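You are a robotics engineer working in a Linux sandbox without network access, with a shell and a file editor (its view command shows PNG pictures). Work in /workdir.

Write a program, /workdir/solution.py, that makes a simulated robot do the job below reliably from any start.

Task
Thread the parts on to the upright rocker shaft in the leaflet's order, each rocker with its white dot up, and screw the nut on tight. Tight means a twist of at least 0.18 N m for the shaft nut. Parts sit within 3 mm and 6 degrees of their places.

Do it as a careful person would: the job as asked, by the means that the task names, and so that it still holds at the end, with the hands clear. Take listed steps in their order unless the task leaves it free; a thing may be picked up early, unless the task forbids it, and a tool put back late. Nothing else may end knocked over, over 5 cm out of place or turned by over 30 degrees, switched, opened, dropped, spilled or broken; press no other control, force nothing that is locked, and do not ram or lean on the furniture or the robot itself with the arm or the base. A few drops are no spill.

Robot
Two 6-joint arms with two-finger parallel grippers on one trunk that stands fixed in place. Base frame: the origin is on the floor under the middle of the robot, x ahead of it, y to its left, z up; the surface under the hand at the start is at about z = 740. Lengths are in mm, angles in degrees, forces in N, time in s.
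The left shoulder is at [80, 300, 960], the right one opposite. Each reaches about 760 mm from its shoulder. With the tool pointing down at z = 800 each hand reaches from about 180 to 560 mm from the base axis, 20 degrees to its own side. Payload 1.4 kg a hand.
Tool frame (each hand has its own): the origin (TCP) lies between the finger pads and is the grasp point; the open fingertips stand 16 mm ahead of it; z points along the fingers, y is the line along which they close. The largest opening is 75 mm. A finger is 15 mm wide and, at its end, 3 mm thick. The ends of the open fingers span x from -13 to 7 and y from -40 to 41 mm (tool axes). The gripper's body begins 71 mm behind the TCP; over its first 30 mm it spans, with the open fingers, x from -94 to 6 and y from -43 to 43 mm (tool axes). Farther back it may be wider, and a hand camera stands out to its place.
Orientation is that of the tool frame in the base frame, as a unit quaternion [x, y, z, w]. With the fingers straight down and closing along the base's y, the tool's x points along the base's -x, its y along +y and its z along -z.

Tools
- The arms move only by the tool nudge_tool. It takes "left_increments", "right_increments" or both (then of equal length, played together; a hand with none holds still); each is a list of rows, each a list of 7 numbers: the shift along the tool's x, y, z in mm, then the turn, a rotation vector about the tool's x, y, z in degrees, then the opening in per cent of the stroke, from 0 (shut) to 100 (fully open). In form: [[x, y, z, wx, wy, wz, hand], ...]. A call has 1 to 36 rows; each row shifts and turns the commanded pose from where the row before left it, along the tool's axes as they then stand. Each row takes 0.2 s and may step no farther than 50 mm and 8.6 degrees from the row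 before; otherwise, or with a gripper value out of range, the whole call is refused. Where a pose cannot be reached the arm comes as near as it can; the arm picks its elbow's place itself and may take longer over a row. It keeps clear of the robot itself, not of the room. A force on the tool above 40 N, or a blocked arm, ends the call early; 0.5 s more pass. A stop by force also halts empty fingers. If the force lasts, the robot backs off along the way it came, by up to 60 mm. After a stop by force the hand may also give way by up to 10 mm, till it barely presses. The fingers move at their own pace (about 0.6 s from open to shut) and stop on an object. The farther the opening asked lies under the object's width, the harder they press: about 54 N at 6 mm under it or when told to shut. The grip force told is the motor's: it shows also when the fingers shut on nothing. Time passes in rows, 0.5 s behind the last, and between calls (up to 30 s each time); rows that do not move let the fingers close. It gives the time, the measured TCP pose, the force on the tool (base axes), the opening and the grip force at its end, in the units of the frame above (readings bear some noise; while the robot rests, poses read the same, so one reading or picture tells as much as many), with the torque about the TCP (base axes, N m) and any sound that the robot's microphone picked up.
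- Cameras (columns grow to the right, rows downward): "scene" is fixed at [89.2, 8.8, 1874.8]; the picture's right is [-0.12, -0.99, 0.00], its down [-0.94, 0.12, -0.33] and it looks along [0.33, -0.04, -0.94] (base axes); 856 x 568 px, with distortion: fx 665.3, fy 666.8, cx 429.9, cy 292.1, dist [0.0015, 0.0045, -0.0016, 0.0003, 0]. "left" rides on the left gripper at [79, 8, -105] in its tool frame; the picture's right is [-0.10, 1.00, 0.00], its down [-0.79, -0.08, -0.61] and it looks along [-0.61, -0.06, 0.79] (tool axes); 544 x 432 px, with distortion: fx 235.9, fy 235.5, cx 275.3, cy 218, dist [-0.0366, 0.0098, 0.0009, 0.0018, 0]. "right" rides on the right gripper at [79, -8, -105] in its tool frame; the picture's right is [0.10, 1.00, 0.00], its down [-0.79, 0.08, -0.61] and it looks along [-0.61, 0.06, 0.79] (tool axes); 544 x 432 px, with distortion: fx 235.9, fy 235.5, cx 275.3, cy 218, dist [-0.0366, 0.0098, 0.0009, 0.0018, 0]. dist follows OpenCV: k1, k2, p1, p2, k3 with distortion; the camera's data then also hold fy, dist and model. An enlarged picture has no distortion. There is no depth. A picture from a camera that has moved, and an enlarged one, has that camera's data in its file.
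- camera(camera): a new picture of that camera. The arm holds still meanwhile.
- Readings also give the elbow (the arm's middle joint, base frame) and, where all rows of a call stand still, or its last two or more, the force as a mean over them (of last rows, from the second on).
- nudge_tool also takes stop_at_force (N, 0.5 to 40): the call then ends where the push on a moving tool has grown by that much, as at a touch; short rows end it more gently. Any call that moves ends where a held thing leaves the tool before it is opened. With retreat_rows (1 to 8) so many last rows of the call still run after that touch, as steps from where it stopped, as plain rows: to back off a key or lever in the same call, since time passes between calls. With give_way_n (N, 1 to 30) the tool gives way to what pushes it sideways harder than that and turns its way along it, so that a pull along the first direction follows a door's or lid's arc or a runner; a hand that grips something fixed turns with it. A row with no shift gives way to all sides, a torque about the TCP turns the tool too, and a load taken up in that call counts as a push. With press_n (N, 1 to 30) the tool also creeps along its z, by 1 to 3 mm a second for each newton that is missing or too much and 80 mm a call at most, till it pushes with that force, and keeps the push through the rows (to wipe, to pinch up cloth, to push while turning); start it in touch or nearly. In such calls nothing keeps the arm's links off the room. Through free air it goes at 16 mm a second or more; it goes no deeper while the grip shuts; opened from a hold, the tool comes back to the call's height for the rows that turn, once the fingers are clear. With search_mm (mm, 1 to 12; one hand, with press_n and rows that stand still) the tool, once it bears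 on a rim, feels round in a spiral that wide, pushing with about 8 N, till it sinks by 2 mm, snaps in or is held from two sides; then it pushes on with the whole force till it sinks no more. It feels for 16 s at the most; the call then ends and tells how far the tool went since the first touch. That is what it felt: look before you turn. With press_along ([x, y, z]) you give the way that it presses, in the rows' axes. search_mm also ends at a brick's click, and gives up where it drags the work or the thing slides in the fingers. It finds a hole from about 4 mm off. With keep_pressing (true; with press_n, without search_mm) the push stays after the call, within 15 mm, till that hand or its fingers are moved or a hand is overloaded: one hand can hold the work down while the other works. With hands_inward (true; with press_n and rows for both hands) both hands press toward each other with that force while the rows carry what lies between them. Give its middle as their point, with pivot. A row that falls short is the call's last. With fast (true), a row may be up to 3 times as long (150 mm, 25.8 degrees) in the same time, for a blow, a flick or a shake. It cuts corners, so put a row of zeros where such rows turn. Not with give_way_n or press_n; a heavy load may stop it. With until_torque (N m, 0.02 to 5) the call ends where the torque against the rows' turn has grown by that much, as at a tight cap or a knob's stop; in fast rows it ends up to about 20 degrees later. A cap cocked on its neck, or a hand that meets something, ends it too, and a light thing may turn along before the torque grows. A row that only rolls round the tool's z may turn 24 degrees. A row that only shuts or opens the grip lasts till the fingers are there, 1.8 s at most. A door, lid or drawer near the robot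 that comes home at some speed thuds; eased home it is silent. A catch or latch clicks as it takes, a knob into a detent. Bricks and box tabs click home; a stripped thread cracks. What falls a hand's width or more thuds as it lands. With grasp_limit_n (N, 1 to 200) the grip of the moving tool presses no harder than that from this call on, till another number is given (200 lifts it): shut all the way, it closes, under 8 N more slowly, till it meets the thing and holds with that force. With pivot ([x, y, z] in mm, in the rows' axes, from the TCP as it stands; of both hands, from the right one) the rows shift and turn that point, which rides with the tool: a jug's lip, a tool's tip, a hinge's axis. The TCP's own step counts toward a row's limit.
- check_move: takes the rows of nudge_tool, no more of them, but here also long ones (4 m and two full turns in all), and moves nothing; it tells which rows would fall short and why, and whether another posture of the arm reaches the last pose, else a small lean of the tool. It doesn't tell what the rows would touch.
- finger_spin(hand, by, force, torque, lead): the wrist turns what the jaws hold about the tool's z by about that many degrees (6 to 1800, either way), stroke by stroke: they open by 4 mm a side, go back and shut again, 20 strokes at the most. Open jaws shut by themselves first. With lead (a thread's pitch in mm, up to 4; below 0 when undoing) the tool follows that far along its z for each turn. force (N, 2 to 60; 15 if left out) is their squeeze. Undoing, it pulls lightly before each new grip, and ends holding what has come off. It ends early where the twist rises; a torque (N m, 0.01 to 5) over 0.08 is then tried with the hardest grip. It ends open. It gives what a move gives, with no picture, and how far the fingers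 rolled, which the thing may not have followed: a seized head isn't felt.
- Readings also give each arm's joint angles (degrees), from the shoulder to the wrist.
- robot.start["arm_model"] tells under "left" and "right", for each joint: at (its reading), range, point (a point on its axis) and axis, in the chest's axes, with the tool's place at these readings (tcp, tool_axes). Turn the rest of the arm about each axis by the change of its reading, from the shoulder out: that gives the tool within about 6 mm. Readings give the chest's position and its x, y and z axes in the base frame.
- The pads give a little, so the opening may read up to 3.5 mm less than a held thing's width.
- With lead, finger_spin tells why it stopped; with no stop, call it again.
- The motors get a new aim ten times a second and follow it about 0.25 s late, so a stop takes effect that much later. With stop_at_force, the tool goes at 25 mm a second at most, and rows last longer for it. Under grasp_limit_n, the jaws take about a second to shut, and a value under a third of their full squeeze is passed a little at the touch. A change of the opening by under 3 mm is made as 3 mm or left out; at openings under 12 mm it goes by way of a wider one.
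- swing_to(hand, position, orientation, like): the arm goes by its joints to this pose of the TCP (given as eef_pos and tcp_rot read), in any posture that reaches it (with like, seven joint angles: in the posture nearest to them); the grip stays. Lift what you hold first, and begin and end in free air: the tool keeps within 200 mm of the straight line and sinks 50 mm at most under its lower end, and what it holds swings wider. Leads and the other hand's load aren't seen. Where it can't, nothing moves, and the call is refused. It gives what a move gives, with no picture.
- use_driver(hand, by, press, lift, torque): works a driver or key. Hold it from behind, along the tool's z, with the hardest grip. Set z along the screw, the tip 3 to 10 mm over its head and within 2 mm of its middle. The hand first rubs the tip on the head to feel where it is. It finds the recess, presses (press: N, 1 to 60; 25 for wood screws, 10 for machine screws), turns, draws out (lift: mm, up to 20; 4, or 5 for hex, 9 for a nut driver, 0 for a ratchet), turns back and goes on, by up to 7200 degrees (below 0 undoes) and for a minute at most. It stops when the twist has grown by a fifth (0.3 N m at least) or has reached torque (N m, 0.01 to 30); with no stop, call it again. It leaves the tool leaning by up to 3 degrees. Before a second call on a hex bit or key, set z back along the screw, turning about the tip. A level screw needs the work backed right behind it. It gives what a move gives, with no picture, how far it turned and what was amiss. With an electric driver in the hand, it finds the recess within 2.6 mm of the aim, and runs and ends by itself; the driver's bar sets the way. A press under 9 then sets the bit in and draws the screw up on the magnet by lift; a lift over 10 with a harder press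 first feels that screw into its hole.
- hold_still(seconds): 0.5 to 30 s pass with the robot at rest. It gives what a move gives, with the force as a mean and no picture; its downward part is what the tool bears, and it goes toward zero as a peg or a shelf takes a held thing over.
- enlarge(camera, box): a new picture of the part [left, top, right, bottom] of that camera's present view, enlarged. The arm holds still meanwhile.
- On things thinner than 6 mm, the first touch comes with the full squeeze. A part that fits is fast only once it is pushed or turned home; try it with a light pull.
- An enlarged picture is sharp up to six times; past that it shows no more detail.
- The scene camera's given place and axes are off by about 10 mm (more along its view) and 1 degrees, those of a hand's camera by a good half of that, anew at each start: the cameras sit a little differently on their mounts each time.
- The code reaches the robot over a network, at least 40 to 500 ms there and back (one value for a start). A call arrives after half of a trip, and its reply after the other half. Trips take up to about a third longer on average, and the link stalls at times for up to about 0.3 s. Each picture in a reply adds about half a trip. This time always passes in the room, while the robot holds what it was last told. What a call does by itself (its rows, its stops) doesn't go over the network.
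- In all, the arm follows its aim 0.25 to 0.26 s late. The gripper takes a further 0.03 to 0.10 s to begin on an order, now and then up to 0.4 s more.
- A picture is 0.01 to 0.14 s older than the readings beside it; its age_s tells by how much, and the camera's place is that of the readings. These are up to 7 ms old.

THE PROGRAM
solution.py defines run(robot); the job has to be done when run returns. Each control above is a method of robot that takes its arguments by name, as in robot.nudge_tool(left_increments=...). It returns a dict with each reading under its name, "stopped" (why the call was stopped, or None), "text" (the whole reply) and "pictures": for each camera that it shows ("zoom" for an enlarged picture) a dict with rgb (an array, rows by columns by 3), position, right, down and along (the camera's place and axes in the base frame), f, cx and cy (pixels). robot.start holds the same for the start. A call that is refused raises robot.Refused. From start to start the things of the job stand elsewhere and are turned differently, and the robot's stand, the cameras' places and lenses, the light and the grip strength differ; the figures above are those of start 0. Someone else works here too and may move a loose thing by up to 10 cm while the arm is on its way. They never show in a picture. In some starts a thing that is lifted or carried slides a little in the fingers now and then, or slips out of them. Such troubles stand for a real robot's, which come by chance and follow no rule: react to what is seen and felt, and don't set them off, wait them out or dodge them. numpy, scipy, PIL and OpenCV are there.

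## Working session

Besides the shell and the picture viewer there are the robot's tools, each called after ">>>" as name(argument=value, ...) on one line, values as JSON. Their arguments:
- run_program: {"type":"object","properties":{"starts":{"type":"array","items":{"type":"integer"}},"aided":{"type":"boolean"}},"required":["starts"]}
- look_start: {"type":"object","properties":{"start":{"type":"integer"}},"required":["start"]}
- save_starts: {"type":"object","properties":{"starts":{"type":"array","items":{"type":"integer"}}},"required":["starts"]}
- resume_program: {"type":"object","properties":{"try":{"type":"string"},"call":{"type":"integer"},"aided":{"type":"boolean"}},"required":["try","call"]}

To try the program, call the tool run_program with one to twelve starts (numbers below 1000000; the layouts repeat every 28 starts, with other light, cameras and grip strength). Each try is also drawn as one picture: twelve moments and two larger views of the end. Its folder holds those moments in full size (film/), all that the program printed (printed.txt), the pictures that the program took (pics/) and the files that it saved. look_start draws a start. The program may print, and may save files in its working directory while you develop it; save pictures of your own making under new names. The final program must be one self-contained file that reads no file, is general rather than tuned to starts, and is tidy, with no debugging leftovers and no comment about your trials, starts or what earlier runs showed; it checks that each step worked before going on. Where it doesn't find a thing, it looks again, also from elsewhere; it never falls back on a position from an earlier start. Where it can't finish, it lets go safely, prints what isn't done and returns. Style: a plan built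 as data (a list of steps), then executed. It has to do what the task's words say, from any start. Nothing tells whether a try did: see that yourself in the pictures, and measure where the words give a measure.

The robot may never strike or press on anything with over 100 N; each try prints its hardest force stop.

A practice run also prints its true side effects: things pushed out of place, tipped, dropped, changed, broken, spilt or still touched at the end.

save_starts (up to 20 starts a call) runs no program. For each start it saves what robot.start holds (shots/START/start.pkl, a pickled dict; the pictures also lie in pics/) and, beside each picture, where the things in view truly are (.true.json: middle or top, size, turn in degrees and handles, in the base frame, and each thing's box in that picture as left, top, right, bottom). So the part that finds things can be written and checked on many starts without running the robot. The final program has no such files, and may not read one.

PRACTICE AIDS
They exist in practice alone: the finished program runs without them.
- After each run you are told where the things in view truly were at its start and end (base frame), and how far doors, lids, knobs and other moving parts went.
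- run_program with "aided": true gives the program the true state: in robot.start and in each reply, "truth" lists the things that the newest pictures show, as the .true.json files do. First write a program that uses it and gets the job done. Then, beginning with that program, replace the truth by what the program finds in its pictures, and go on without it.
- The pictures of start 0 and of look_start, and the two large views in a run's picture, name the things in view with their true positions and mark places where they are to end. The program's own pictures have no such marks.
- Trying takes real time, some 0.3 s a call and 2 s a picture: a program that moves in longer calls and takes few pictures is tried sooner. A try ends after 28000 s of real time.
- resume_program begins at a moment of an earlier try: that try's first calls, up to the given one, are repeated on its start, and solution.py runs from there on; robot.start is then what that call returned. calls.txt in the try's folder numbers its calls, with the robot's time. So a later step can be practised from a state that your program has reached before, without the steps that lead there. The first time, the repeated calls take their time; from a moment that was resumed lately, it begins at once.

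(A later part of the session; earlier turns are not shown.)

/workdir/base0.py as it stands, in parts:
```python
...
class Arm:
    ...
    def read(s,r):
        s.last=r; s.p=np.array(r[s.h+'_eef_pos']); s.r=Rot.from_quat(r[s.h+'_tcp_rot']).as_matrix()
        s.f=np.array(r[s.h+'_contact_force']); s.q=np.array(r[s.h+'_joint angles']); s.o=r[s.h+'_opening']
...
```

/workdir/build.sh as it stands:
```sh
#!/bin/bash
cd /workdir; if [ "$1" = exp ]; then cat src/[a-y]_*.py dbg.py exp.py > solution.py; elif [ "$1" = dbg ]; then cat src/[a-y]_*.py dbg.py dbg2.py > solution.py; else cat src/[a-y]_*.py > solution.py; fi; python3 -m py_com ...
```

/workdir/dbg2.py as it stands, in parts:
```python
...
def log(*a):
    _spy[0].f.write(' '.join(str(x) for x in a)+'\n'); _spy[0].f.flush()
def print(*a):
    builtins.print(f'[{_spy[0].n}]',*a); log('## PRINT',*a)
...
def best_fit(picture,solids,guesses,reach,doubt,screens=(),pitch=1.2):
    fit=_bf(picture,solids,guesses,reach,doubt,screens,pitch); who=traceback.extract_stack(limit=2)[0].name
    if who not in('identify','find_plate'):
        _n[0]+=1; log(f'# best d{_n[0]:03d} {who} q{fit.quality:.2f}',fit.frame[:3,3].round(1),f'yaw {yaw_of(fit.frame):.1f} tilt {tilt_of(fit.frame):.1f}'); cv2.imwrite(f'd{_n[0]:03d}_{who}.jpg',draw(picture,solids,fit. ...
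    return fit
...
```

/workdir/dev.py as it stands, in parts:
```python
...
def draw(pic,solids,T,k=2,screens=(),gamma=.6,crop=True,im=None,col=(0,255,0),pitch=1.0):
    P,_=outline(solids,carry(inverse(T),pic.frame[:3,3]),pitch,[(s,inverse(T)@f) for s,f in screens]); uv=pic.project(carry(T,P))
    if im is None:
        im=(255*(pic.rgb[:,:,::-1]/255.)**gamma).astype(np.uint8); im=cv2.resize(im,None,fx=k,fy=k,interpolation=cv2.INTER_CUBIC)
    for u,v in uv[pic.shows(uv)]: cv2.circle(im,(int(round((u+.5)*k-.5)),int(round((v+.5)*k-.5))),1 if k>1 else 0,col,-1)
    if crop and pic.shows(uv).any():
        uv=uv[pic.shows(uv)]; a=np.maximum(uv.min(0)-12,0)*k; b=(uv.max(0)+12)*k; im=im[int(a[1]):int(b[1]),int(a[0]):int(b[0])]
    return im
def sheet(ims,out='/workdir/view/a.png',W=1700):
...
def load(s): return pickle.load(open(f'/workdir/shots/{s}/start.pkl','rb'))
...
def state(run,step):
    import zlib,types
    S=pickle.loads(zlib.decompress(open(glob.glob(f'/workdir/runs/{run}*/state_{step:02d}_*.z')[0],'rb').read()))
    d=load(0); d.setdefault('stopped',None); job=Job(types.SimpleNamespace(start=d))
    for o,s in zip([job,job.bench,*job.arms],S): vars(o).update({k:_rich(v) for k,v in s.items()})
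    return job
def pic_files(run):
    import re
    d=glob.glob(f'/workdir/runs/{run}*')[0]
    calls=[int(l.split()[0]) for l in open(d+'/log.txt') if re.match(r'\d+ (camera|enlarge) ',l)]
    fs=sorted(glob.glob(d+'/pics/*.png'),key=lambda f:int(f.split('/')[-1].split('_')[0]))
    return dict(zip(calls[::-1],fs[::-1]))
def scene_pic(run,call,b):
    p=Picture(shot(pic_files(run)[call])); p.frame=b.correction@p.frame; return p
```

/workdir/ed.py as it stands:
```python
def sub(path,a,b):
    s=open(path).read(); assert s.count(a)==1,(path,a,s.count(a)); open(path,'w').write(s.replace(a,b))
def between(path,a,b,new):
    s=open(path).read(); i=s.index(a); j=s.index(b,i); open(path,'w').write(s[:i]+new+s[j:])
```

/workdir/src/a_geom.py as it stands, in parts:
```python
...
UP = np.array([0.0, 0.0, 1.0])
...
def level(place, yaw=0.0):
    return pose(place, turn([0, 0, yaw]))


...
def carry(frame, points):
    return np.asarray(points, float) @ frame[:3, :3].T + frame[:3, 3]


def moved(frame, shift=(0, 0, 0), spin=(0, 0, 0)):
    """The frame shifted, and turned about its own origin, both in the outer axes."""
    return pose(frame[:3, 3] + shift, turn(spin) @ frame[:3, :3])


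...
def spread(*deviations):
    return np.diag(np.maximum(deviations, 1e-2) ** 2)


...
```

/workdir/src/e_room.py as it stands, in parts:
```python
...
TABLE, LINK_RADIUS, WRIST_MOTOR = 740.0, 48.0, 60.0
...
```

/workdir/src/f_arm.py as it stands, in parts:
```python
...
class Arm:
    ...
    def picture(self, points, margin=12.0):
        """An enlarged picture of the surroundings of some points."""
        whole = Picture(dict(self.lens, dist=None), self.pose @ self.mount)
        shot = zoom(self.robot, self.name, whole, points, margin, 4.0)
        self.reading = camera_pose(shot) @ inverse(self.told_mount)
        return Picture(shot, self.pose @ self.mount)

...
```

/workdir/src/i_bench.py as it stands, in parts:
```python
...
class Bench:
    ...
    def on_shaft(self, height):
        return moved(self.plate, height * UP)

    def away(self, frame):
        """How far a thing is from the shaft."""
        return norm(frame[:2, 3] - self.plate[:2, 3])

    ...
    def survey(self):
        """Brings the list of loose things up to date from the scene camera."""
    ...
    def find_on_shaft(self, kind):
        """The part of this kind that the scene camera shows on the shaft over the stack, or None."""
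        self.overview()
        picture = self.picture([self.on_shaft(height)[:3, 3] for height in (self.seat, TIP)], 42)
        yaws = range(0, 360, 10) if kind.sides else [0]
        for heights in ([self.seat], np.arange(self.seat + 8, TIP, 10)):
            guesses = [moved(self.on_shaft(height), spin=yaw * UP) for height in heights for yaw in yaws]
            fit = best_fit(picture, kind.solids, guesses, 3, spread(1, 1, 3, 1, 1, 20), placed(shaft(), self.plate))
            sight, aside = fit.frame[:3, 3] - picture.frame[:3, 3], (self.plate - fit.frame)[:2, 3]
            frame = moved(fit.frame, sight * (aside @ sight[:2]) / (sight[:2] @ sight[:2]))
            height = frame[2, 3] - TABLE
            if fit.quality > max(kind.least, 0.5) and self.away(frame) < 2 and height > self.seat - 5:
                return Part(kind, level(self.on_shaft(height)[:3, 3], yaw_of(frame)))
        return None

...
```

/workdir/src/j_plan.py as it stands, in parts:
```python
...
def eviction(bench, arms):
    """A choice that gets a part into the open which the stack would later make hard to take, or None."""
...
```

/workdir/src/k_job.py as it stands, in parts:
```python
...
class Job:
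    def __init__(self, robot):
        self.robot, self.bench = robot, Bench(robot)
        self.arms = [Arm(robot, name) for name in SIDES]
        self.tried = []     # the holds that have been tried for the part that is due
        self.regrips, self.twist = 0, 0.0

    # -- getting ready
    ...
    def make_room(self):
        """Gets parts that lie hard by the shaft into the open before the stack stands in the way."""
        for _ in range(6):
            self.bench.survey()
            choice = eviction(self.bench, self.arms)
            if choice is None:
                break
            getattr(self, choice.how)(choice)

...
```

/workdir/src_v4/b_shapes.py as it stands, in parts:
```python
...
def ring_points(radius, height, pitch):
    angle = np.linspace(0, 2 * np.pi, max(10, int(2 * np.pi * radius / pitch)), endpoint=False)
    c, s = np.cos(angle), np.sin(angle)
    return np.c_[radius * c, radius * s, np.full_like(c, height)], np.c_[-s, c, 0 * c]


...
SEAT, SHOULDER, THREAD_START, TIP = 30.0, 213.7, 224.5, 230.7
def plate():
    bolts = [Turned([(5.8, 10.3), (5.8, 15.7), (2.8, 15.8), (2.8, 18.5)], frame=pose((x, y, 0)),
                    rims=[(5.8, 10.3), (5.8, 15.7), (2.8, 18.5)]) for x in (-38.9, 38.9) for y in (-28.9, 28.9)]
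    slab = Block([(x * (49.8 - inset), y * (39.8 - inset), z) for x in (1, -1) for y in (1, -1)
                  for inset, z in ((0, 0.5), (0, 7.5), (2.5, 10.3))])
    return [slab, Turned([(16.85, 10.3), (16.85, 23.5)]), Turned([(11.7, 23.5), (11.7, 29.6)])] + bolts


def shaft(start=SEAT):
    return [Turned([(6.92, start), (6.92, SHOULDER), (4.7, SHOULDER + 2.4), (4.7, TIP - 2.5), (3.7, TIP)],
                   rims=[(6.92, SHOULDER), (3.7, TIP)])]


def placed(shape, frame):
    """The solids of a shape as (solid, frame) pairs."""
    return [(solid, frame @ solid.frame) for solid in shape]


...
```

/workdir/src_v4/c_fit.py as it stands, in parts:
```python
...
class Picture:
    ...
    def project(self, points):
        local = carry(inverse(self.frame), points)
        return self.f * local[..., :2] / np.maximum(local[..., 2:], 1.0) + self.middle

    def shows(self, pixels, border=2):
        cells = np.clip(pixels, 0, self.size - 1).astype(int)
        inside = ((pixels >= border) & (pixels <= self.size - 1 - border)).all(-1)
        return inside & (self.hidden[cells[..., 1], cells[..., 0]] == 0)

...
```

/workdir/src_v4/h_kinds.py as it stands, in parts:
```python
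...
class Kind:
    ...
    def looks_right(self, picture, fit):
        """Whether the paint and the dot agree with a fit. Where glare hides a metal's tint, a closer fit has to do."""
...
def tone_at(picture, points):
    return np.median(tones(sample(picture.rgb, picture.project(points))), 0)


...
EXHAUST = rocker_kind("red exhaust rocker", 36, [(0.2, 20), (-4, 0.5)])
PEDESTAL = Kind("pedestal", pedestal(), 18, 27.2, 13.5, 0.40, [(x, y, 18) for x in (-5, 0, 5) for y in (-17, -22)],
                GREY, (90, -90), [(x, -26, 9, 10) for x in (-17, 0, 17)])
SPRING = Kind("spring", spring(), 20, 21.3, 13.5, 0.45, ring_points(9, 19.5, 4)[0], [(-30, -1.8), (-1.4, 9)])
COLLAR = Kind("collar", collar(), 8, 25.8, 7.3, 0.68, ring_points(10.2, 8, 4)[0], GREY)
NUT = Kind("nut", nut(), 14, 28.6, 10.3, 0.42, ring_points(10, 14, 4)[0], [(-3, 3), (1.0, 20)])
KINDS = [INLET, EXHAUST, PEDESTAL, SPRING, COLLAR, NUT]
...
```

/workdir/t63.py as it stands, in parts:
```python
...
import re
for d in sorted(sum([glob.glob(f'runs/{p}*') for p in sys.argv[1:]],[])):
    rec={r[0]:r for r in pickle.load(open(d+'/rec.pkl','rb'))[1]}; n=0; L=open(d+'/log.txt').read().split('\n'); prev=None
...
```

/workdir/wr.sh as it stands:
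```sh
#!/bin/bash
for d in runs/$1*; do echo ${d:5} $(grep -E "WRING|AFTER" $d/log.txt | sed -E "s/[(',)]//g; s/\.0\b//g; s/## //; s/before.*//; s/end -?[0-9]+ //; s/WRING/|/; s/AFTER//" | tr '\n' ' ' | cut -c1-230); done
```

```bash
cd /workdir && cat > t64.py <<'E'
from dev import *
import re
def fos(b,picture,kind):
    yaws = range(0, 360, 10) if kind.sides else [0]; out=[]
    for heights in ([b.seat], np.arange(b.seat + 8, TIP, 10)):
        guesses = [moved(b.on_shaft(height), spin=yaw * UP) for height in heights for yaw in yaws]
        fit = best_fit(picture, kind.solids, guesses, 3, spread(1, 1, 3, 1, 1, 20), placed(shaft(), b.plate))
        sight, aside = fit.frame[:3, 3] - picture.frame[:3, 3], (b.plate - fit.frame)[:2, 3]
        frame = moved(fit.frame, sight * (aside @ sight[:2]) / (sight[:2] @ sight[:2]))
        out.append((round(fit.quality,2),round(b.away(frame),1),round(frame[2,3]-TABLE-b.seat,1)))
    return out
for d in sorted(sum([glob.glob(f'runs/{p}*') for p in sys.argv[1:]],[])):
    run=d[5:]; calls={int(f.split('_')[-2]):int(f.split('_')[-1][:-2]) for f in glob.glob(d+'/state_*.z')}; pf=pic_files(run)
    if 29 not in calls: continue
    last=lambda s:max(c for c in pf if c<=calls[s])
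    o=[]
    for kind,step in ((COLLAR,26),(NUT,28)):
        b=state(run,step).bench
        o+=[kind.name,'no',*fos(b,scene_pic(run,last(step),b),kind),'yes',fos(b,scene_pic(run,last(step+1),b),kind)[0]]
    print(run,re.sub(r'np.float\d+|[,()]','',' '.join(str(list(x)) if isinstance(x,tuple) else x for x in o)))
E
OMP_NUM_THREADS=1 python3 t64.py 031 035 036
```

```text
031_start57 collar no [0.56 0.8 -11.2] [0.39 0.4 0.7] yes [0.88 0.4 -0.2] nut no [0.53 0.4 -18.3] [0.36 0.8 0.5] yes [0.88 0.1 8.9]
031_start62 collar no [0.58 0.4 -8.7] [0.58 0.6 -8.7] yes [0.88 0.2 0.4] nut no [0.54 0.1 -16.8] [0.44 1.5 -12.8] yes [0.81 0.2 8.9]
031_start63 collar no [0.58 0.2 -11.1] [0.52 0.2 -11.2] yes [0.78 0.1 -1.0] nut no [0.38 0.4 -18.5] [0.28 1.6 0.2] yes [0.87 0.1 8.6]
031_start64 collar no [0.5 0.0 -9.9] [0.41 0.4 3.6] yes [0.93 0.2 1.6] nut no [0.39 1.2 -12.5] [0.38 1.4 -6.1] yes [0.9 0.0 8.5]
031_start65 collar no [0.48 0.4 -9.1] [0.58 0.6 -9.9] yes [0.78 0.3 2.0] nut no [0.53 0.2 -16.1] [0.51 0.2 -16.1] yes [0.81 0.1 9.0]
031_start69 collar no [0.62 0.7 -9.3] [0.57 1.0 -9.1] yes [0.87 0.2 2.4] nut no [0.46 1.3 -15.4] [0.41 1.4 -15.2] yes [0.78 0.0 8.8]
031_start71 collar no [0.47 0.4 -8.2] [0.45 0.3 3.5] yes [0.87 0.2 0.1] nut no [0.3 1.7 -1.3] [0.33 1.7 -1.1] yes [0.89 0.1 8.8]
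031_start73 collar no [0.48 0.7 -7.7] [0.44 0.2 -9.1] yes [0.87 0.4 -0.0] nut no [0.27 0.9 -16.5] [0.28 1.6 -0.2] yes [0.87 0.1 8.4]
035_start100 collar no [0.36 0.2 -0.2] [0.44 0.5 3.1] yes [0.93 0.3 1.1] nut no [0.45 1.3 -11.2] [0.38 1.4 -0.3] yes [0.96 0.1 8.6]
035_start102 collar no [0.44 0.1 -8.1] [0.41 0.1 1.6] yes [0.86 0.1 -0.9] nut no [0.3 1.8 -14.2] [0.29 1.5 -1.1] yes [0.88 0.0 8.6]
035_start103 collar no [0.51 0.3 -7.5] [0.43 0.7 -4.4] yes [0.93 0.4 1.1] nut no [0.35 1.3 -15.0] [0.31 0.2 2.3] yes [0.85 0.1 8.8]
035_start104 collar no [0.55 0.7 -9.2] [0.52 0.5 -8.4] yes [0.86 0.2 0.7] nut no [0.37 0.7 -18.0] [0.33 1.4 -15.6] yes [0.72 0.0 9.5]
035_start86 collar no [0.51 0.4 -9.1] [0.55 0.2 -9.0] yes [0.84 0.0 -1.3] nut no [0.52 1.3 -13.3] [0.48 1.4 -12.8] yes [0.81 0.0 8.6]
035_start94 collar no [0.42 0.2 -8.0] [0.35 0.7 0.4] yes [0.84 0.0 -0.1] nut no [0.3 2.2 -12.0] [0.29 0.9 -1.1] yes [0.88 0.0 8.7]
035_start96 collar no [0.42 0.8 -8.2] [0.44 0.7 -8.9] yes [0.88 0.2 0.7] nut no [0.34 1.4 -11.1] [0.32 1.5 -7.8] yes [0.9 0.0 8.7]
035_start98 collar no [0.54 0.0 -7.7] [0.54 0.6 -8.1] yes [0.8 0.2 -1.1] nut no [0.45 0.7 -21.2] [0.37 0.7 -20.0] yes [0.8 0.0 8.6]
036_start106 collar no [0.4 1.4 0.4] [0.36 0.4 0.2] yes [0.68 0.3 0.3] nut no [0.34 1.6 -10.5] [0.27 2.3 -4.2] yes [0.9 0.0 8.7]
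036_start107 collar no [0.44 0.5 -10.5] [0.41 0.7 -10.2] yes [0.87 0.4 0.3] nut no [0.29 1.5 -16.7] [0.32 0.6 -8.5] yes [0.91 0.0 8.6]
036_start108 collar no [0.47 0.6 -10.9] [0.55 0.0 -10.9] yes [0.88 0.4 0.6] nut no [0.44 0.1 -17.0] [0.4 1.2 -16.2] yes [0.88 0.0 8.7]
036_start109 collar no [0.65 0.2 -7.9] [0.48 0.1 0.3] yes [0.72 0.0 -0.0] nut no [0.4 0.2 -19.2] [0.42 1.3 -12.7] yes [0.69 0.2 8.7]
036_start110 collar no [0.55 0.7 -11.1] [0.39 0.1 1.0] yes [0.9 0.1 1.8] nut no [0.5 0.0 -16.4] [0.44 0.3 -7.0] yes [0.92 0.1 8.4]
036_start111 collar no [0.55 0.6 -10.0] [0.5 0.7 -10.0] yes [0.81 0.1 1.8] nut no [0.55 0.0 -16.4] [0.53 0.1 -16.6] yes [0.87 0.0 8.9]
```

```bash
cd /workdir && cat > st2.py <<'E'
import re,glob,sys,numpy as np
from collections import defaultdict
Q=defaultdict(list)
for d in sorted(sum([glob.glob(f'runs/{p}*') for p in sys.argv[1:]],[])):
    q=[]; kind=''; L=open(d+'/log.txt').read().split('\n')
    for i,l in enumerate(L):
        m=re.match(r'## choice \w+ (.*?) \[',l) or re.match(r'## evict \w+ (.*?) \[',l)
        if m: kind=m[1].split()[0]
        m=re.match(r'# best d\d+ find_on_shaft q(\S+)',l)
        if m: q.append(float(m[1]))
        m=re.match(r'## stack (\w+).*?(None|\[)',l)
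        if m: Q['stack',m[1],m[2]=='['].append(q[-1] if m[2]=='[' else max(q)); q=[]
        m=re.match(r'# fit d\d+ (\w+) q(\S+)',l)
        if m and m[1] in('come_down','see_load','see_on_shaft'): Q[m[1],kind,True].append(float(m[2]))
        elif m: Q[m[1],'',True].append(float(m[2]))
for k,v in sorted(Q.items()): v=np.sort(v); print(k,len(v),'low',v[:9],'p5',np.percentile(v,5).round(2),'med',np.median(v).round(2),'max',v[-1])
E
python3 st2.py 030 031 035 036; cat o24.txt | cut -c1-200
```

```text
('calibrate', '', True) 218 low [0.62 0.66 0.69 0.69 0.7  0.71 0.71 0.71 0.71] p5 0.74 med 0.8 max 0.88
('come_down', 'blue', True) 258 low [0.1  0.2  0.21 0.3  0.68 0.68 0.69 0.71 0.72] p5 0.73 med 0.78 max 0.87
('come_down', 'collar', True) 59 low [0.   0.51 0.56 0.56 0.56 0.57 0.57 0.58 0.58] p5 0.56 med 0.67 max 0.79
('come_down', 'nut', True) 58 low [0.29 0.74 0.75 0.75 0.76 0.76 0.76 0.77 0.77] p5 0.75 med 0.85 max 0.93
('come_down', 'pedestal', True) 267 low [0.1  0.11 0.12 0.23 0.64 0.65 0.73 0.74 0.75] p5 0.77 med 0.87 max 0.92
('come_down', 'red', True) 238 low [0.68 0.69 0.7  0.72 0.72 0.72 0.72 0.72 0.72] p5 0.73 med 0.8 max 0.88
('come_down', 'spring', True) 114 low [0.09 0.09 0.5  0.51 0.52 0.53 0.56 0.56 0.57] p5 0.55 med 0.8 max 0.98
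('find_plate', '', True) 28 low [0.6  0.67 0.7  0.7  0.74 0.74 0.74 0.79 0.79] p5 0.68 med 0.84 max 0.9
('see_load', 'blue', True) 378 low [0.27 0.3  0.37 0.37 0.44 0.47 0.47 0.48 0.48] p5 0.53 med 0.72 max 0.84
('see_load', 'collar', True) 59 low [0.59 0.6  0.62 0.62 0.62 0.63 0.63 0.64 0.65] p5 0.62 med 0.72 max 0.91
('see_load', 'nut', True) 62 low [0.67 0.71 0.73 0.76 0.78 0.78 0.79 0.79 0.79] p5 0.76 med 0.86 max 0.93
('see_load', 'pedestal', True) 378 low [0.47 0.59 0.63 0.64 0.65 0.67 0.68 0.69 0.7 ] p5 0.75 med 0.85 max 0.97
('see_load', 'red', True) 383 low [0.36 0.36 0.36 0.37 0.37 0.43 0.46 0.47 0.47] p5 0.51 med 0.74 max 0.86
('see_load', 'spring', True) 119 low [0.48 0.54 0.58 0.6  0.61 0.61 0.61 0.62 0.62] p5 0.61 med 0.71 max 0.86
('see_on_shaft', 'blue', True) 9 low [0.   0.57 0.61 0.61 0.62 0.64 0.67 0.67 0.69] p5 0.23 med 0.62 max 0.69
('see_on_shaft', 'nut', True) 171 low [0.6  0.65 0.65 0.66 0.66 0.66 0.66 0.66 0.67] p5 0.67 med 0.74 max 0.89
('see_on_shaft', 'pedestal', True) 9 low [0.35 0.4  0.43 0.45 0.46 0.48 0.5  0.53 0.8 ] p5 0.37 med 0.46 max 0.8
('see_on_shaft', 'red', True) 3 low [0.63 0.68 0.7 ] p5 0.64 med 0.68 max 0.7
('see_shaft', '', True) 1253 low [0.29 0.29 0.32 0.36 0.36 0.36 0.37 0.38 0.39] p5 0.47 med 0.75 max 1.0
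('stack', 'blue', False) 9 low [0.25 0.26 0.3  0.33 0.36 0.37 0.4  0.44 0.52] p5 0.25 med 0.36 max 0.52
('stack', 'blue', True) 93 low [0.64 0.66 0.67 0.67 0.67 0.68 0.68 0.69 0.69] p5 0.68 med 0.76 max 0.84
('stack', 'collar', False) 3 low [0.48 0.5  0.67] p5 0.48 med 0.5 max 0.67
('stack', 'collar', True) 28 low [0.68 0.72 0.78 0.78 0.8  0.81 0.82 0.84 0.84] p5 0.74 med 0.87 max 0.93
('stack', 'nut', False) 1 low [0.48] p5 0.48 med 0.48 max 0.48
('stack', 'nut', True) 56 low [0.68 0.69 0.72 0.75 0.78 0.78 0.78 0.79 0.79] p5 0.74 med 0.87 max 0.96
('stack', 'pedestal', False) 8 low [0.27 0.27 0.28 0.29 0.3  0.33 0.33 0.37] p5 0.27 med 0.3 max 0.37
('stack', 'pedestal', True) 93 low [0.56 0.57 0.58 0.58 0.58 0.59 0.59 0.6  0.62] p5 0.59 med 0.72 max 0.83
('stack', 'red', False) 2 low [0.28 0.32] p5 0.28 med 0.3 max 0.32
('stack', 'red', True) 87 low [0.68 0.69 0.7  0.72 0.72 0.74 0.74 0.74 0.74] p5 0.73 med 0.81 max 0.88
('stack', 'spring', False) 2 low [0.58 0.67] p5 0.58 med 0.62 max 0.67
('stack', 'spring', True) 56 low [0.74 0.74 0.85 0.85 0.86 0.88 0.88 0.89 0.89] p5 0.85 med 0.92 max 0.97
('straightened', '', True) 84 low [0.79 0.79 0.79 0.8  0.81 0.81 0.81 0.81 0.81] p5 0.81 med 0.91 max 0.94
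0 r40/12 r30/15 r35/14 r30/15 l50/4 r50/9 r35/14 r30/15 [l30/4.9] r35/14 r50/6 r35/7R r30/15 r35/13 12
1 <s ped 283 0.5> r30/10 r30/14 l50/4 r30/15 [l30/4.6] r35/14 l40/13 [r30/4.9] l40/13 r30/15 [l30/4.6] r30/13 [r45/4.0] l40/14 [r35/4.4] l40/14 r30/15 r30/13 41
```

```bash
cd /workdir && python3 - <<'E'
from ed import *
sub('src/i_bench.py',"if fit.quality > max(kind.least, 0.5) and self.away(frame) < 2 and height > self.seat - 5:","if fit.quality > min(kind.least + 0.06, 0.57) and self.away(frame) < 2 and height > self.seat - 5:")
E
cat > t65.py <<'E'
from dev import *
import re,os
def one(d):
    run=d[5:]; calls={int(f.split('_')[-2]):int(f.split('_')[-1][:-2]) for f in glob.glob(d+'/state_*.z')}; pf=pic_files(run)
    b=state(run,2).bench; pics=[scene_pic(run,c,b) for c in sorted(pf) if calls[1]<c<=calls[2] and 'zoom' in pf[c]][1:]; out=[]
    for name,place in [(p.kind.name,p.frame[:3,3]) for p in b.parts]+[('stranger',p) for p in b.strangers]:
        ok=[p for p in pics if p.shows(p.project(place+ring_points(45,0,30)[0])).all()]
        if not ok: continue
        pic=ok[0]
        for kind in KINDS:
            if kind.sides and kind.name!=name: continue
            guesses=[level(place,yaw) for yaw in (range(0,360,10) if kind.sides else [0])]
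            fit=best_fit(pic,kind.solids,guesses,25,spread(20,20,0,0,0,20),placed(shaft(),b.plate))
            wood=tone_at(pic,fit.frame[:3,3]*[1,1,0]+TABLE*UP+ring_points(48,0,5)[0]); paint=tone_at(pic,carry(fit.frame,kind.paint))
            out.append((run,name,kind.name,fit.quality,kind.looks_right(pic,fit),paint-wood,place))
    return out
if __name__=='__main__':
    R=sum([one(d) for d in sorted(sum([glob.glob(f'runs/{p}*') for p in sys.argv[2:]],[]))],[]); pickle.dump(R,open(sys.argv[1],'wb'))
E
cat > t66.py <<'E'
from dev import *
R=sum([pickle.load(open(f,'rb')) for f in sys.argv[1:]],[])
for k in KINDS:
    pos=[r for r in R if r[1]==r[2]==k.name]; neg=[r for r in R if r[2]==k.name and r[1]!=k.name and r[4]]
    t=np.array([r[5] for r in pos]); print(k.name,len(pos),'least',k.least,'low',np.sort([r[3] for r in pos])[:6],'looks',sum(r[4] for r in pos),'tint',t.min(0),t.max(0),k.tint.tolist())
    print('   neg',[(r[1][:8],round(r[3],2)) for r in sorted(neg,key=lambda r:-r[3])[:8]])
E
OMP_NUM_THREADS=1 timeout 570 python3 t65.py id1.pkl 031 035 036; python3 t66.py id1.pkl | sed 's/np.float64//g'
```

```text
blue inlet rocker 66 least 0.45 low [0.65 0.67 0.68 0.68 0.68 0.68] looks 66 tint [-8.   -5.9  -0.52] [-3.07 -3.51  0.55] [[-20.0, -1.4], [-20.0, -1.8]]
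   neg []
red exhaust rocker 66 least 0.45 low [0.65 0.68 0.71 0.71 0.71 0.71] looks 66 tint [ 2.29 -1.71 -0.8 ] [ 9.63 -0.86  0.4 ] [[0.2, 20.0], [-4.0, 0.5]]
   neg []
pedestal 66 least 0.4 low [0.41 0.45 0.53 0.56 0.59 0.6 ] looks 66 tint [-2.41 -2.27  0.25] [-1.44 -1.65  1.43] [[-3.4, 0.2], [-3.2, -0.7]]
   neg []
spring 44 least 0.45 low [0.52 0.59 0.6  0.66 0.68 0.69] looks 44 tint [-10.07  -0.15  -0.71] [-4.41  2.05  0.44] [[-30.0, -1.8], [-1.4, 9.0]]
   neg [('red exha', (0.65)), ('nut', (0.3)), ('stranger', (0.29)), ('nut', (0.29)), ('nut', (0.28))]
collar 22 least 0.68 low [0.81 0.86 0.89 0.9  0.91 0.91] looks 22 tint [-1.78 -1.96 -2.17] [-1.07 -1.73  0.29] [[-3.4, 0.2], [-3.2, -0.7]]
   neg [('pedestal', (0.71)), ('blue inl', (0.69)), ('blue inl', (0.67)), ('pedestal', (0.66)), ('pedestal', (0.63)), ('pedestal', (0.62)), ('pedestal', (0.6)), ('blue inl', (0.58))]
nut 21 least 0.42 low [0.57 0.68 0.69 0.69 0.72 0.73] looks 21 tint [-2.48 -1.16 -0.9 ] [1.03 5.44 1.2 ] [[-3.0, 3.0], [1.0, 20.0]]
   neg []
```

```bash
cd /workdir && cat > t67.py <<'E'
from dev import *
R=pickle.load(open('id1.pkl','rb')); ims=[]
sel=sorted([r for r in R if r[1]==r[2]=='pedestal'],key=lambda r:r[3])[:3]+sorted([r for r in R if r[1]==r[2]=='spring'],key=lambda r:r[3])[:1]+sorted([r for r in R if r[1]==r[2]=='nut'],key=lambda r:r[3])[:1]+[r for r in R if r[1].startswith('red') and r[2]=='spring' and r[4] and r[3]>.6]
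for run,name,kn,q,ok,tint,place in sel:
    d='runs/'+run; calls={int(f.split('_')[-2]):int(f.split('_')[-1][:-2]) for f in glob.glob(d+'/state_*.z')}; pf=pic_files(run); kind=[k for k in KINDS if k.name==kn][0]
    b=state(run,2).bench; pics=[scene_pic(run,c,b) for c in sorted(pf) if calls[1]<c<=calls[2] and 'zoom' in pf[c]][1:]
    pic=[p for p in pics if p.shows(p.project(place+ring_points(45,0,30)[0])).all()][0]
    guesses=[level(place,yaw) for yaw in (range(0,360,10) if kind.sides else [0])]
    fit=best_fit(pic,kind.solids,guesses,25,spread(20,20,0,0,0,20),placed(shaft(),b.plate)); print(run,name,kn,round(q,2),place,b.plate[:2,3])
    ims.append(draw(pic,kind.solids,fit.frame,k=1,gamma=1))
sheet(ims,W=1100)
E
python3 t67.py
```

```text
035_start104 pedestal pedestal 0.41 [273.46 218.13 740.  ] [404.09  38.27]
035_start104 pedestal pedestal 0.45 [495.52 -32.87 740.  ] [404.09  38.27]
035_start102 pedestal pedestal 0.53 [346.68  38.1  740.  ] [408.54  44.43]
035_start104 spring spring 0.52 [ 233.67 -123.56  740.  ] [404.09  38.27]
035_start104 nut nut 0.57 [380.72 124.77 740.  ] [404.09  38.27]
036_start111 red exhaust rocker spring 0.65 [268.2  -31.27 740.  ] [400.    41.09]
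```

View /workdir/view/a.png

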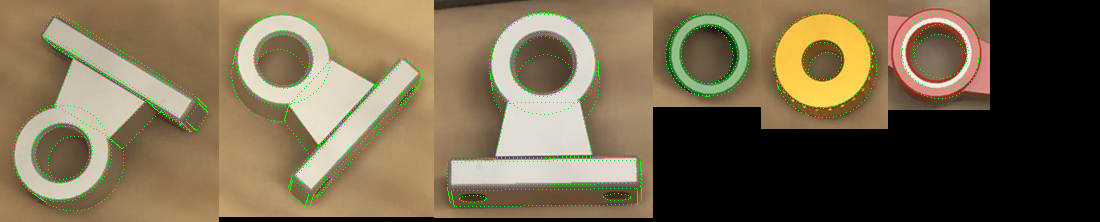

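```bash
cd /workdir && sed -i 's/if kind.sides and kind.name!=name: continue/if kind is not PEDESTAL or name.split()[0] not in ("collar","stranger","nut","spring"): continue/' t65.py && OMP_NUM_THREADS=1 timeout 570 python3 t65.py id2.pkl 031 035 036; python3 - <<'E'
from dev import *
R=pickle.load(open('id2.pkl','rb'))
print(len(R)); print([(r[1],round(float(r[3]),2),bool(r[4])) for r in sorted(R,key=lambda r:-r[3])[:12]]); print([(r[1],round(float(r[3]),2)) for r in sorted(R,key=lambda r:-r[3]) if r[4]][:10])
E
cat o24.txt | cut -c1-220
```

```text
185
[('spring', 0.43, False), ('collar', 0.36, False), ('collar', 0.36, False), ('collar', 0.35, False), ('collar', 0.35, False), ('spring', 0.35, False), ('collar', 0.35, False), ('collar', 0.34, False), ('spring', 0.34, False), ('collar', 0.33, False), ('collar', 0.33, False), ('spring', 0.33, False)]
[('stranger', 0.19)]
0 r40/12 r30/15 r35/14 r30/15 l50/4 r50/9 r35/14 r30/15 [l30/4.9] r35/14 r50/6 r35/7R r30/15 r35/13 12
1 <s ped 283 0.5> r30/10 r30/14 l50/4 r30/15 [l30/4.6] r35/14 l40/13 [r30/4.9] l40/13 r30/15 [l30/4.6] r30/13 [r45/4.0] l40/14 [r35/4.4] l40/14 r30/15 r30/13 41
2 l30/7d7 l30/14 r35/14 r30/15 l35/14 l25/14 r30/14 r35/15 [l30/4.9] r35/14 [l30/4.8] r35/15 r30/10 r30/15 l35/13 19
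3 r40/12 [l30/4.8] r45/13 r40/13 l30/15 l25/14 [l30/4.8] r45/13 r40/13 l30/15 l20/5 [l40S/0.5] [l30/4.3] r45/13 [l5/3.3] l35/14 l30/15 r45/13 36
4 <s blu 56 0.2> <l red 137 2.7> l30/12 l30/15 r35/14 l30/15 r35/14 l30/14 l30/13 r50/8 [l15/1.9] r45/11 [r30/4.7] l30/14 [r35/4.5] l35/14 l30/15 l30/13 41
5 <s blu 134 0.2> l45/11 l40/14 r50/4 l40/14 l40/13 [r30/4.9] l40/13 r50/4 l50/9 [r45/1.8] l40/13 [l20/4.0] l40/13 [r35/4.1] l45/11 l45/13 l45/13 32
6 l30/12 l30/15 r35/14 l30/15 l25/12 l35/13 l20/8 r35/15 [l30/4.7] r35/14 [r30/4.7] l30/15 l45/4 r35/15 r35/13 21
7 l45/11 r30/13 r35/14 r30/15 l45/6 r40/14 l50/4 r30/15 [l30/4.8] r30/14 [l30/4.8] r30/15 [l35/4.6] r35/13 r30/15 r30/13 24
8 l30/12 l30/15 l40/14 l30/15 l20/11 r35/14 [l30/4.8] r35/14 l30/15 [r30/4.7] l30/14 l25/13 [l30/4.7] r40/14 l30/15 l30/13 26
9 <l blu 88 1.8> l40/12 l40/4 r30/14 r30/15 r30/13 l40/13 l40/12 r30/15 [r30/4.7] l40/14 [r30/4.9] l40/13 [r10/3.7] r40/14 r30/15 r25/13 32
10 <l blu 114 3.8> l30/4d14 l30/15 l30/14 l30/15 l20/9 l30/14 r25/9 l35/15 l45/4 l40/13 [l30/4.9] r35/14 r30/15 r35/13 21
11 l40/12 r40/5 r30/14 r30/15 r20/6 [r40/3.1] l40/14 r20/12 r30/15 [l45/4.0] r30/14 [r5/1.9] r30/15 [r45/3.5] l40/14 r40/14 r30/13 31
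12 <l red 82 4.5> l35/12 l35/13 l35/14 r30/15 [r30/4.9] l35/14 l30/7 r30/14 l30/15 [r30/4.7] l35/14 [r30/4.7] l35/14 [r25/4.7] l35/14 r25/9 r30/13 39
13 <l red 180 3.4> l30/12 [l30/4.9] r40/14 l30/14 l30/15 l30/14 [l30/4.9] r35/14 r35/14 r35/15 r40/4 [l30/4.7] r35/14 [r20/1.9] l30/12 r35/15 l30/13 40
```

```bash
cd /workdir && python3 - <<'E'
from ed import *
sub('src/i_bench.py',"if fit.quality > min(kind.least + 0.06, 0.57) and self.away(frame) < 2 and height > self.seat - 5:","if fit.quality > (0.47 if kind.sides else 0.57) and self.away(frame) < 2 and height > self.seat - 5:")
sub('src/h_kinds.py','18, 27.2, 13.5, 0.40,','18, 27.2, 13.5, 0.32,')
sub('src/h_kinds.py','20, 21.3, 13.5, 0.45,','20, 21.3, 13.5, 0.40,')
sub('src/k_job.py',"""        self.regrips, self.twist = 0, 0.0
""","""        self.evictions, self.regrips, self.twist = 0, 0, 0.0
""")
sub('src/k_job.py',"""        for _ in range(6):
            self.bench.survey()
            choice = eviction(""","""        while self.evictions < 6:
            self.evictions += 1
            self.bench.survey()
            choice = eviction(""")
E
sed -n 1,100p src/b_shapes.py; cat src/c_fit.py; grep -B3 -A8 "stop=.*left the tool" runs/035_start100/log.txt | cut -c1-200
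```

```text
# ---------------------------------------------------------------- shapes

def line_points(a, b, pitch):
    count = max(1, int(round(norm(b - a) / pitch)))
    share = (np.arange(count)[:, None] + 0.5) / count
    return a + share * (b - a), np.tile(unit(b - a), (count, 1))


def ring_points(radius, height, pitch):
    angle = np.linspace(0, 2 * np.pi, max(10, int(2 * np.pi * radius / pitch)), endpoint=False)
    c, s = np.cos(angle), np.sin(angle)
    return np.c_[radius * c, radius * s, np.full_like(c, height)], np.c_[-s, c, 0 * c]


class Turned:
    """A solid of revolution about its z; outer and inner are lists of (radius, height)."""

    def __init__(self, outer, inner=None, frame=np.eye(4), rims=None):
        self.outer = np.array(outer, float)
        self.inner = None if inner is None else np.array(inner, float)
        self.frame = frame
        self.rims = list(outer) + list(inner or []) if rims is None else rims

    def edges(self, eye, pitch):
        found = [ring_points(r, h, pitch) for r, h in self.rims]
        away, bearing = np.hypot(eye[0], eye[1]), np.arctan2(eye[1], eye[0])
        for (r0, h0), (r1, h1) in zip(self.outer, self.outer[1:]):
            cosine = (r0 + (r1 - r0) / (h1 - h0) * (eye[2] - h0)) / (away + 1e-9)
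            if abs(cosine) < 1 and h1 - h0 > 1.5:
                for angle in bearing + np.arccos(cosine) * np.array([1, -1]):
                    c, s = np.cos(angle), np.sin(angle)
                    found.append(line_points(np.array([r0 * c, r0 * s, h0]), np.array([r1 * c, r1 * s, h1]), pitch))
        return found

    def holds(self, points):
        radius, height = np.hypot(points[..., 0], points[..., 1]), points[..., 2]
        inside = (height > self.outer[0, 1] + 0.05) & (height < self.outer[-1, 1] - 0.05)
        inside &= radius < np.interp(height, self.outer[:, 1], self.outer[:, 0]) - 0.1
        if self.inner is not None:
            inside &= radius > np.interp(height, self.inner[:, 1], self.inner[:, 0]) + 0.1
        return inside


class Block:
    """The convex hull of some corners."""

    def __init__(self, corners, frame=np.eye(4), drawn=True):
        self.corners, self.frame = np.array(corners, float), frame
        hull = ConvexHull(self.corners)
        self.planes = np.unique(hull.equations.round(5), axis=0)
        self.creases = [self.corners[np.delete(hull.simplices[i], k)]
                        for i, others in enumerate(hull.neighbors) for k, j in enumerate(others)
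                        if drawn and i < j and hull.equations[i, :3] @ hull.equations[j, :3] < 0.95]

    def edges(self, eye, pitch):
        return [line_points(a, b, pitch) for a, b in self.creases if norm(b - a) > 2.5]

    def holds(self, points):
        return (points @ self.planes[:, :3].T + self.planes[:, 3]).max(-1) < -0.05


class Spot:
    """A painted circle in its xy plane."""

    def __init__(self, radius, frame):
        self.radius, self.frame = radius, frame

    def edges(self, eye, pitch):
        return [ring_points(self.radius, 0.0, pitch)]

    def holds(self, points):
        return np.zeros(points.shape[:-1], bool)


def prism(outline, low, high, **options):
    return Block([(x, y, z) for x, y in outline for z in (low, high)], **options)


def bevelled(half, bevel, frame):
    """A box with all its edges bevelled."""
    return Block([sign * (np.array(half) - bevel * (1 - np.eye(3)[axis]))
                  for sign in np.array(list(itertools.product((1, -1), repeat=3))) for axis in range(3)], frame)


def bush(radius, height, bevel, lead, rims=None):
    return Turned([(radius - bevel, 0), (radius, bevel), (radius, height - bevel), (radius - bevel, height)],
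                  [(7.4 + lead, 0), (7.4, lead), (7.4, height - lead), (7.4 + lead, height)], rims=rims)


def rocker(nose):
    across = pose((-27, 0, 7), turn([-90, 0, 0]))
    return [bush(12.5, 14, 0.5, 1.0, [(12.5, 0.5), (12.5, 13.5), (7.4, 13), (7.4, 1), (8.5, 14), (9.7, 14)]),
            prism([(8, 7.7), (nose + 2.2, 5), (nose + 2.2, -2.1), (8, -7.8)], 2, 12),
            prism([(-8, 8), (-27, 3.6), (-27, -3.6), (-8, -8)], 2, 12),
            Turned([(5.3, 0.55), (5.3, 13.45)], frame=pose((nose, -0.5, 0))),
            Spot(3.6, pose((12 + nose * 0.22, 0.4, 12.05))),
            Turned([(6.1, -5.4), (6.1, 5.4)], frame=across),
            Turned([(4.9, 5.4), (4.9, 10)], frame=across, rims=[(4.9, 10)]),
            Turned([(2.8, -12.4), (2.8, 13.3)], frame=across)]

# ---------------------------------------------------------------- fitting shapes to pictures

Fit = namedtuple("Fit", "frame quality doubt")     # quality: the share of the outline that lies on edges


class Picture:
    """A picture without distortion, and the pose of its camera."""

    def __init__(self, shot, frame=None):
        self.rgb = np.ascontiguousarray(shot["rgb"])
        self.f, self.middle = shot["f"], np.array([shot["cx"], shot["cy"]], float)
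        if shot.get("dist") is not None:
            given = np.array([[self.f, 0, shot["cx"]], [0, shot.get("fy", self.f), shot["cy"]], [0, 0, 1]])
            square = given.copy()
            square[1, 1] = self.f
            maps = cv2.initUndistortRectifyMap(given, np.array(shot["dist"], float), None, square,
                                               self.rgb.shape[1::-1], cv2.CV_32FC1)
            self.rgb = cv2.remap(self.rgb, *maps, cv2.INTER_CUBIC, borderMode=cv2.BORDER_REPLICATE)
        self.frame = camera_pose(shot) if frame is None else frame
        self.size = np.array(self.rgb.shape[1::-1])
        self.hidden = np.zeros(self.rgb.shape[:2], np.uint8)
        self._slopes = {}

    def project(self, points):
        local = carry(inverse(self.frame), points)
        return self.f * local[..., :2] / np.maximum(local[..., 2:], 1.0) + self.middle

    def shows(self, pixels, border=2):
        cells = np.clip(pixels, 0, self.size - 1).astype(int)
        inside = ((pixels >= border) & (pixels <= self.size - 1 - border)).all(-1)
        return inside & (self.hidden[cells[..., 1], cells[..., 0]] == 0)

    def hide(self, corners):
        """Leaves out what lies behind the convex hull of these corners."""
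        pixels = np.clip(self.project(corners), -20000, 20000).astype(np.int32)
        cv2.fillConvexPoly(self.hidden, cv2.convexHull(pixels), 1)

    def scale(self, point):
        """Pixels to the millimetre at a point."""
        return self.f / max(carry(inverse(self.frame), point)[2], 20.0)

    def normals(self, points, tangents):
        pixels = self.project(points)
        along = unit(self.project(points + 0.1 * tangents) - pixels)
        return pixels, np.c_[-along[:, 1], along[:, 0]]

    def slopes(self, blur, shrink=1):
        """The colour structure tensor (xx, xy, yy), relative to the local brightness."""
        if (blur, shrink) not in self._slopes:
            image = cv2.GaussianBlur(self.rgb.astype(np.float32), (0, 0), blur * shrink)[::shrink, ::shrink]
            light = cv2.GaussianBlur(image.mean(2), (0, 0), 6)[..., None] + 15
            gx, gy = (cv2.Scharr(image, -1, dx, 1 - dx) / (32 * light) for dx in (1, 0))
            self._slopes[blur, shrink] = np.dstack([(gx * gx).sum(2), (gx * gy).sum(2), (gy * gy).sum(2)])
        return self._slopes[blur, shrink]

    def grain(self, blur, shrink=1):
        """Edge directions as doubled angles, of length one where an edge is distinct."""
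        xx, xy, yy = self.slopes(blur, shrink).transpose(2, 0, 1)
        floor = 3 * np.median(xx + yy) + 0.012 ** 2
        return np.dstack([xx - yy, 2 * xy]) / (xx + yy + floor)[..., None]


def camera_pose(shot):
    axes = np.array([shot["right"], shot["down"], shot["along"]], float).T
    return pose(shot["position"], Rotation.from_matrix(axes).as_matrix())


def sample(image, pixels):
    flat = pixels.reshape(-1, 1, 2).astype(np.float32)
    parts = [cv2.remap(image, flat[i:i + 30000], None, cv2.INTER_LINEAR) for i in range(0, len(flat), 30000)]
    return np.concatenate(parts).reshape(pixels.shape[:-1] + image.shape[2:])


def doubled(normals):
    return np.c_[normals[:, 0] ** 2 - normals[:, 1] ** 2, 2 * normals[:, 0] * normals[:, 1]].astype(np.float32)


def search(picture, solids, guesses, reach, screens=(), detail=2.0, pitch=1.5, keep=1):
    """Slides each guessed pose up to reach mm across the picture; gives the best (score, pose) pairs."""
    eye = picture.frame[:3, 3]
    scale = picture.scale(guesses[0][:3, 3])
    shrink = max(1, int(round(scale / detail)))
    span = int(np.ceil(reach * scale / shrink))
    field = picture.grain(0.8, shrink) * (picture.hidden[::shrink, ::shrink, None] == 0)
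    field = np.pad(field, ((2 * span + 1,) * 2,) * 2 + ((0, 0),))
    limit = np.array(field.shape[1::-1]) - 2 * span - 1
    results, known = [], {}
    for guess in guesses:
        key = tuple((carry(inverse(guess), eye) / norm(eye - guess[:3, 3]) * 6).round())
        if key not in known:
            known[key] = outline(solids, carry(inverse(guess), eye), pitch,
                                 [(s, inverse(guess) @ f) for s, f in screens])
        points, tangents = known[key]
        pixels, normals = picture.normals(carry(guess, points), tangents @ guess[:3, :3].T)
        corners = np.round(pixels / shrink).astype(int) + span + 1
        usable = ((corners >= 0) & (corners <= limit)).all(1)
        total = np.zeros((2 * span + 1,) * 2, np.float32)
        for (u, v), weight in zip(corners[usable], doubled(normals)[usable]):
            total += field[v:v + 2 * span + 1, u:u + 2 * span + 1] @ weight
        v, u = np.unravel_index(total.argmax(), total.shape)
        shift = np.array([u - span, v - span, 0]) * shrink / picture.scale(guess[:3, 3])
        count = max(picture.shows(pixels).sum(), 0.5 * len(points), 1)
        results.append((total.max() / count, moved(guess, picture.frame[:3, :3] @ shift)))
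    return sorted(results, key=lambda result: -result[0])[:keep]


def nearest_edges(picture, pixels, normals, reach):
    """For each pixel the offset along its normal to the likeliest edge, and how distinct that is."""
    offsets = np.arange(-reach - 0.5, reach + 0.6, 0.5)
    tensor = sample(picture.slopes(0.8), pixels[:, None] + offsets[:, None] * normals[:, None])
    nx, ny = normals[:, :1], normals[:, 1:]
    across = np.maximum(tensor[..., 0] * nx * nx + 2 * tensor[..., 1] * nx * ny + tensor[..., 2] * ny * ny, 0)
    whole = tensor[..., 0] + tensor[..., 2]
    strength = np.sqrt(across)
    distinct = np.clip(2 * across - whole, 0, None) / (whole + 0.03 ** 2)
    peak = (strength[:, 1:-1] >= strength[:, :-2]) & (strength[:, 1:-1] > strength[:, 2:])
    merit = peak * distinct[:, 1:-1] * strength[:, 1:-1] ** 0.3 * np.exp(-(offsets[1:-1] / reach) ** 2 * 1.5)
    best, rows = merit.argmax(1) + 1, np.arange(len(pixels))
    window = np.clip(best[:, None] + np.arange(-2, 3), 0, len(offsets) - 1)
    mass = np.clip(strength[rows[:, None], window] - 0.6 * strength[rows, best, None], 0, None) + 1e-9
    return (mass * offsets[window]).sum(1) / mass.sum(1), distinct[rows, best] * (merit.max(1) > 0)


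def least_doubt(picture, frame):
    """What one picture leaves open however sharp it is; that is most along the line of sight."""
    sight = 0.008 * np.r_[frame[:3, 3] - picture.frame[:3, 3], 0, 0, 0]
    return spread(0.25, 0.25, 0.25, 0.3, 0.3, 0.3) + np.outer(sight, sight)


def refine(pictures, solids, start, doubt, screens=(), prior=None, pitch=1.0, reaches=(5, 4, 3, 2.5, 2, 2, 2)):
    """Draws a pose on to the edges in the pictures; doubt is the prior's covariance (3 shifts, 3 turns)."""
    frame, prior = start, start if prior is None else prior
    stiffness = np.linalg.inv(doubt)
    for number, reach in enumerate(reaches):
        if number in (0, 3):
            seen = [outline(solids, carry(inverse(frame), p.frame[:3, 3]), pitch,
                            [(s, inverse(frame) @ f) for s, f in screens]) for p in pictures]
        matrix = stiffness.copy()
        pull = stiffness @ difference(prior, frame)
        hits = count = 0
        for picture, (points, tangents) in zip(pictures, seen):
            points = carry(frame, points)
            pixels, normals = picture.normals(points, tangents @ frame[:3, :3].T)
            inside = picture.shows(pixels, reach + 1)
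            if not inside.any():
                continue
            points, pixels, normals = points[inside], pixels[inside], normals[inside]
            offset, distinct = nearest_edges(picture, pixels, normals, reach)
            local = carry(inverse(picture.frame), points)
            rate = np.c_[normals, -(normals * local[:, :2]).sum(1) / local[:, 2]] * picture.f / local[:, 2:]
            rate = rate @ picture.frame[:3, :3].T
            rate = np.c_[rate, np.radians(np.cross(points - frame[:3, 3], rate))]
            weight = distinct / (1 + (offset / (0.4 * reach)) ** 2) / 2.0 ** 2
            known = (rate.T * weight) @ rate
            soften = np.linalg.inv(np.eye(6) + known @ least_doubt(picture, frame))
            matrix += soften @ known
            pull += soften @ (rate.T * weight) @ offset
            hits += (np.minimum(2 * distinct, 1) * (np.abs(offset) < 1.3)).sum()
            count += len(offset)
        step = np.linalg.solve(matrix, pull)
        frame = moved(frame, step[:3], step[3:])
    return Fit(frame, hits / max(count, 30), np.linalg.inv(matrix))


def surprise(frame, expected, doubt):
    change = difference(frame, expected)
    return change @ np.linalg.solve(doubt, change)


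def locate(picture, solids, prior, doubt, screens=(), tries=24, pitch=1.0):
    """The best fit of a thing that is expected near the prior pose."""
    draws = np.random.default_rng(0).multivariate_normal(np.zeros(6), doubt, tries)
    draws[0] = 0
    view = unit(prior[:3, 3] - picture.frame[:3, 3])
    guesses = [moved(prior, view * (draw[:3] @ view), draw[3:]) for draw in draws]
    reach = 2 + 3 * np.sqrt(np.linalg.eigvalsh(doubt[:3, :3]).max())
    starts = [frame for _, frame in search(picture, solids, guesses, reach, screens, pitch=1.5 * pitch, keep=3)]
    return max((refine([picture], solids, start, doubt, screens, prior, pitch) for start in [prior, *starts]),
               key=lambda fit: fit.quality - 0.008 * min(surprise(fit.frame, prior, doubt), 12))
286 t599.7 left rows3 g64 {} pos[392.3, -82.8, 759.9] o48.5 gf0.0 F[-0.6, 0.9, 0.7] T[0.05, 0.0, 0.0] heard=None stop=None
   > come_down miss [-0.8  0.2  1.1  0.1  0.3 -0.2] free 17
287 t601.0 left rows1 g0 {'grasp_limit_n': 200} pos[391.7, -82.4, 759.8] o23.5 gf52.6 F[-3.1, 3.5, 1.5] T[-0.02, 0.0, 0.04] heard=None stop=None
288 t603.9 left rows8 g0 {} pos[392.7, -82.1, 817.2] o0.0 gf41.1 F[0.4, -1.2, -0.2] T[0.02, 0.02, -0.02] heard=None stop=stopped in row 8 (left hand): the held thing left the tool; the commanded pose 
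   > pick miss [-0.7  0.4 -2.4  0.2 -0.2 -0.1] free 10
## PRINT thread on a red exhaust rocker: the left hand was stopped: stopped in row 8 (left hand): the held thing left the tool; the commanded pose is now the measured one
289 t604.8 left rows1 g0 {} pos[392.7, -82.1, 817.2] o0.0 gf40.2 F[-0.3, -0.9, 0.1] T[-0.02, 0.01, -0.04] heard=None stop=None
290 t614.3 left rows36 g0 {} pos[285.8, 486.4, 1005.1] o0.0 gf40.4 F[1.0, -0.7, 0.2] T[0.0, 0.02, 0.08] heard=None stop=None
291 t617.4 left rows12 g0 {} pos[113.5, 514.6, 1005.0] o0.0 gf40.7 F[0.7, -1.8, -2.3] T[0.02, -0.03, 0.05] heard=None stop=None
   > park miss [-0.6  1.8  2.1  0.1  0.   0. ] free 13
292 camera {'camera': 'scene'}
293 enlarge {'camera': 'scene', 'box': [363, 234, 513, 333]}
```

```bash
cd /workdir && ./build.sh dbg; cat o24.txt | cut -c1-200 | tail -14 | grep -c XXX; tail -1 o24.txt | cut -c1-60
```

```text
0
15 <s ped 178 0.4> r35/12 r30/13 r25/7 r30/15 l40/8 [l30/4.7
```

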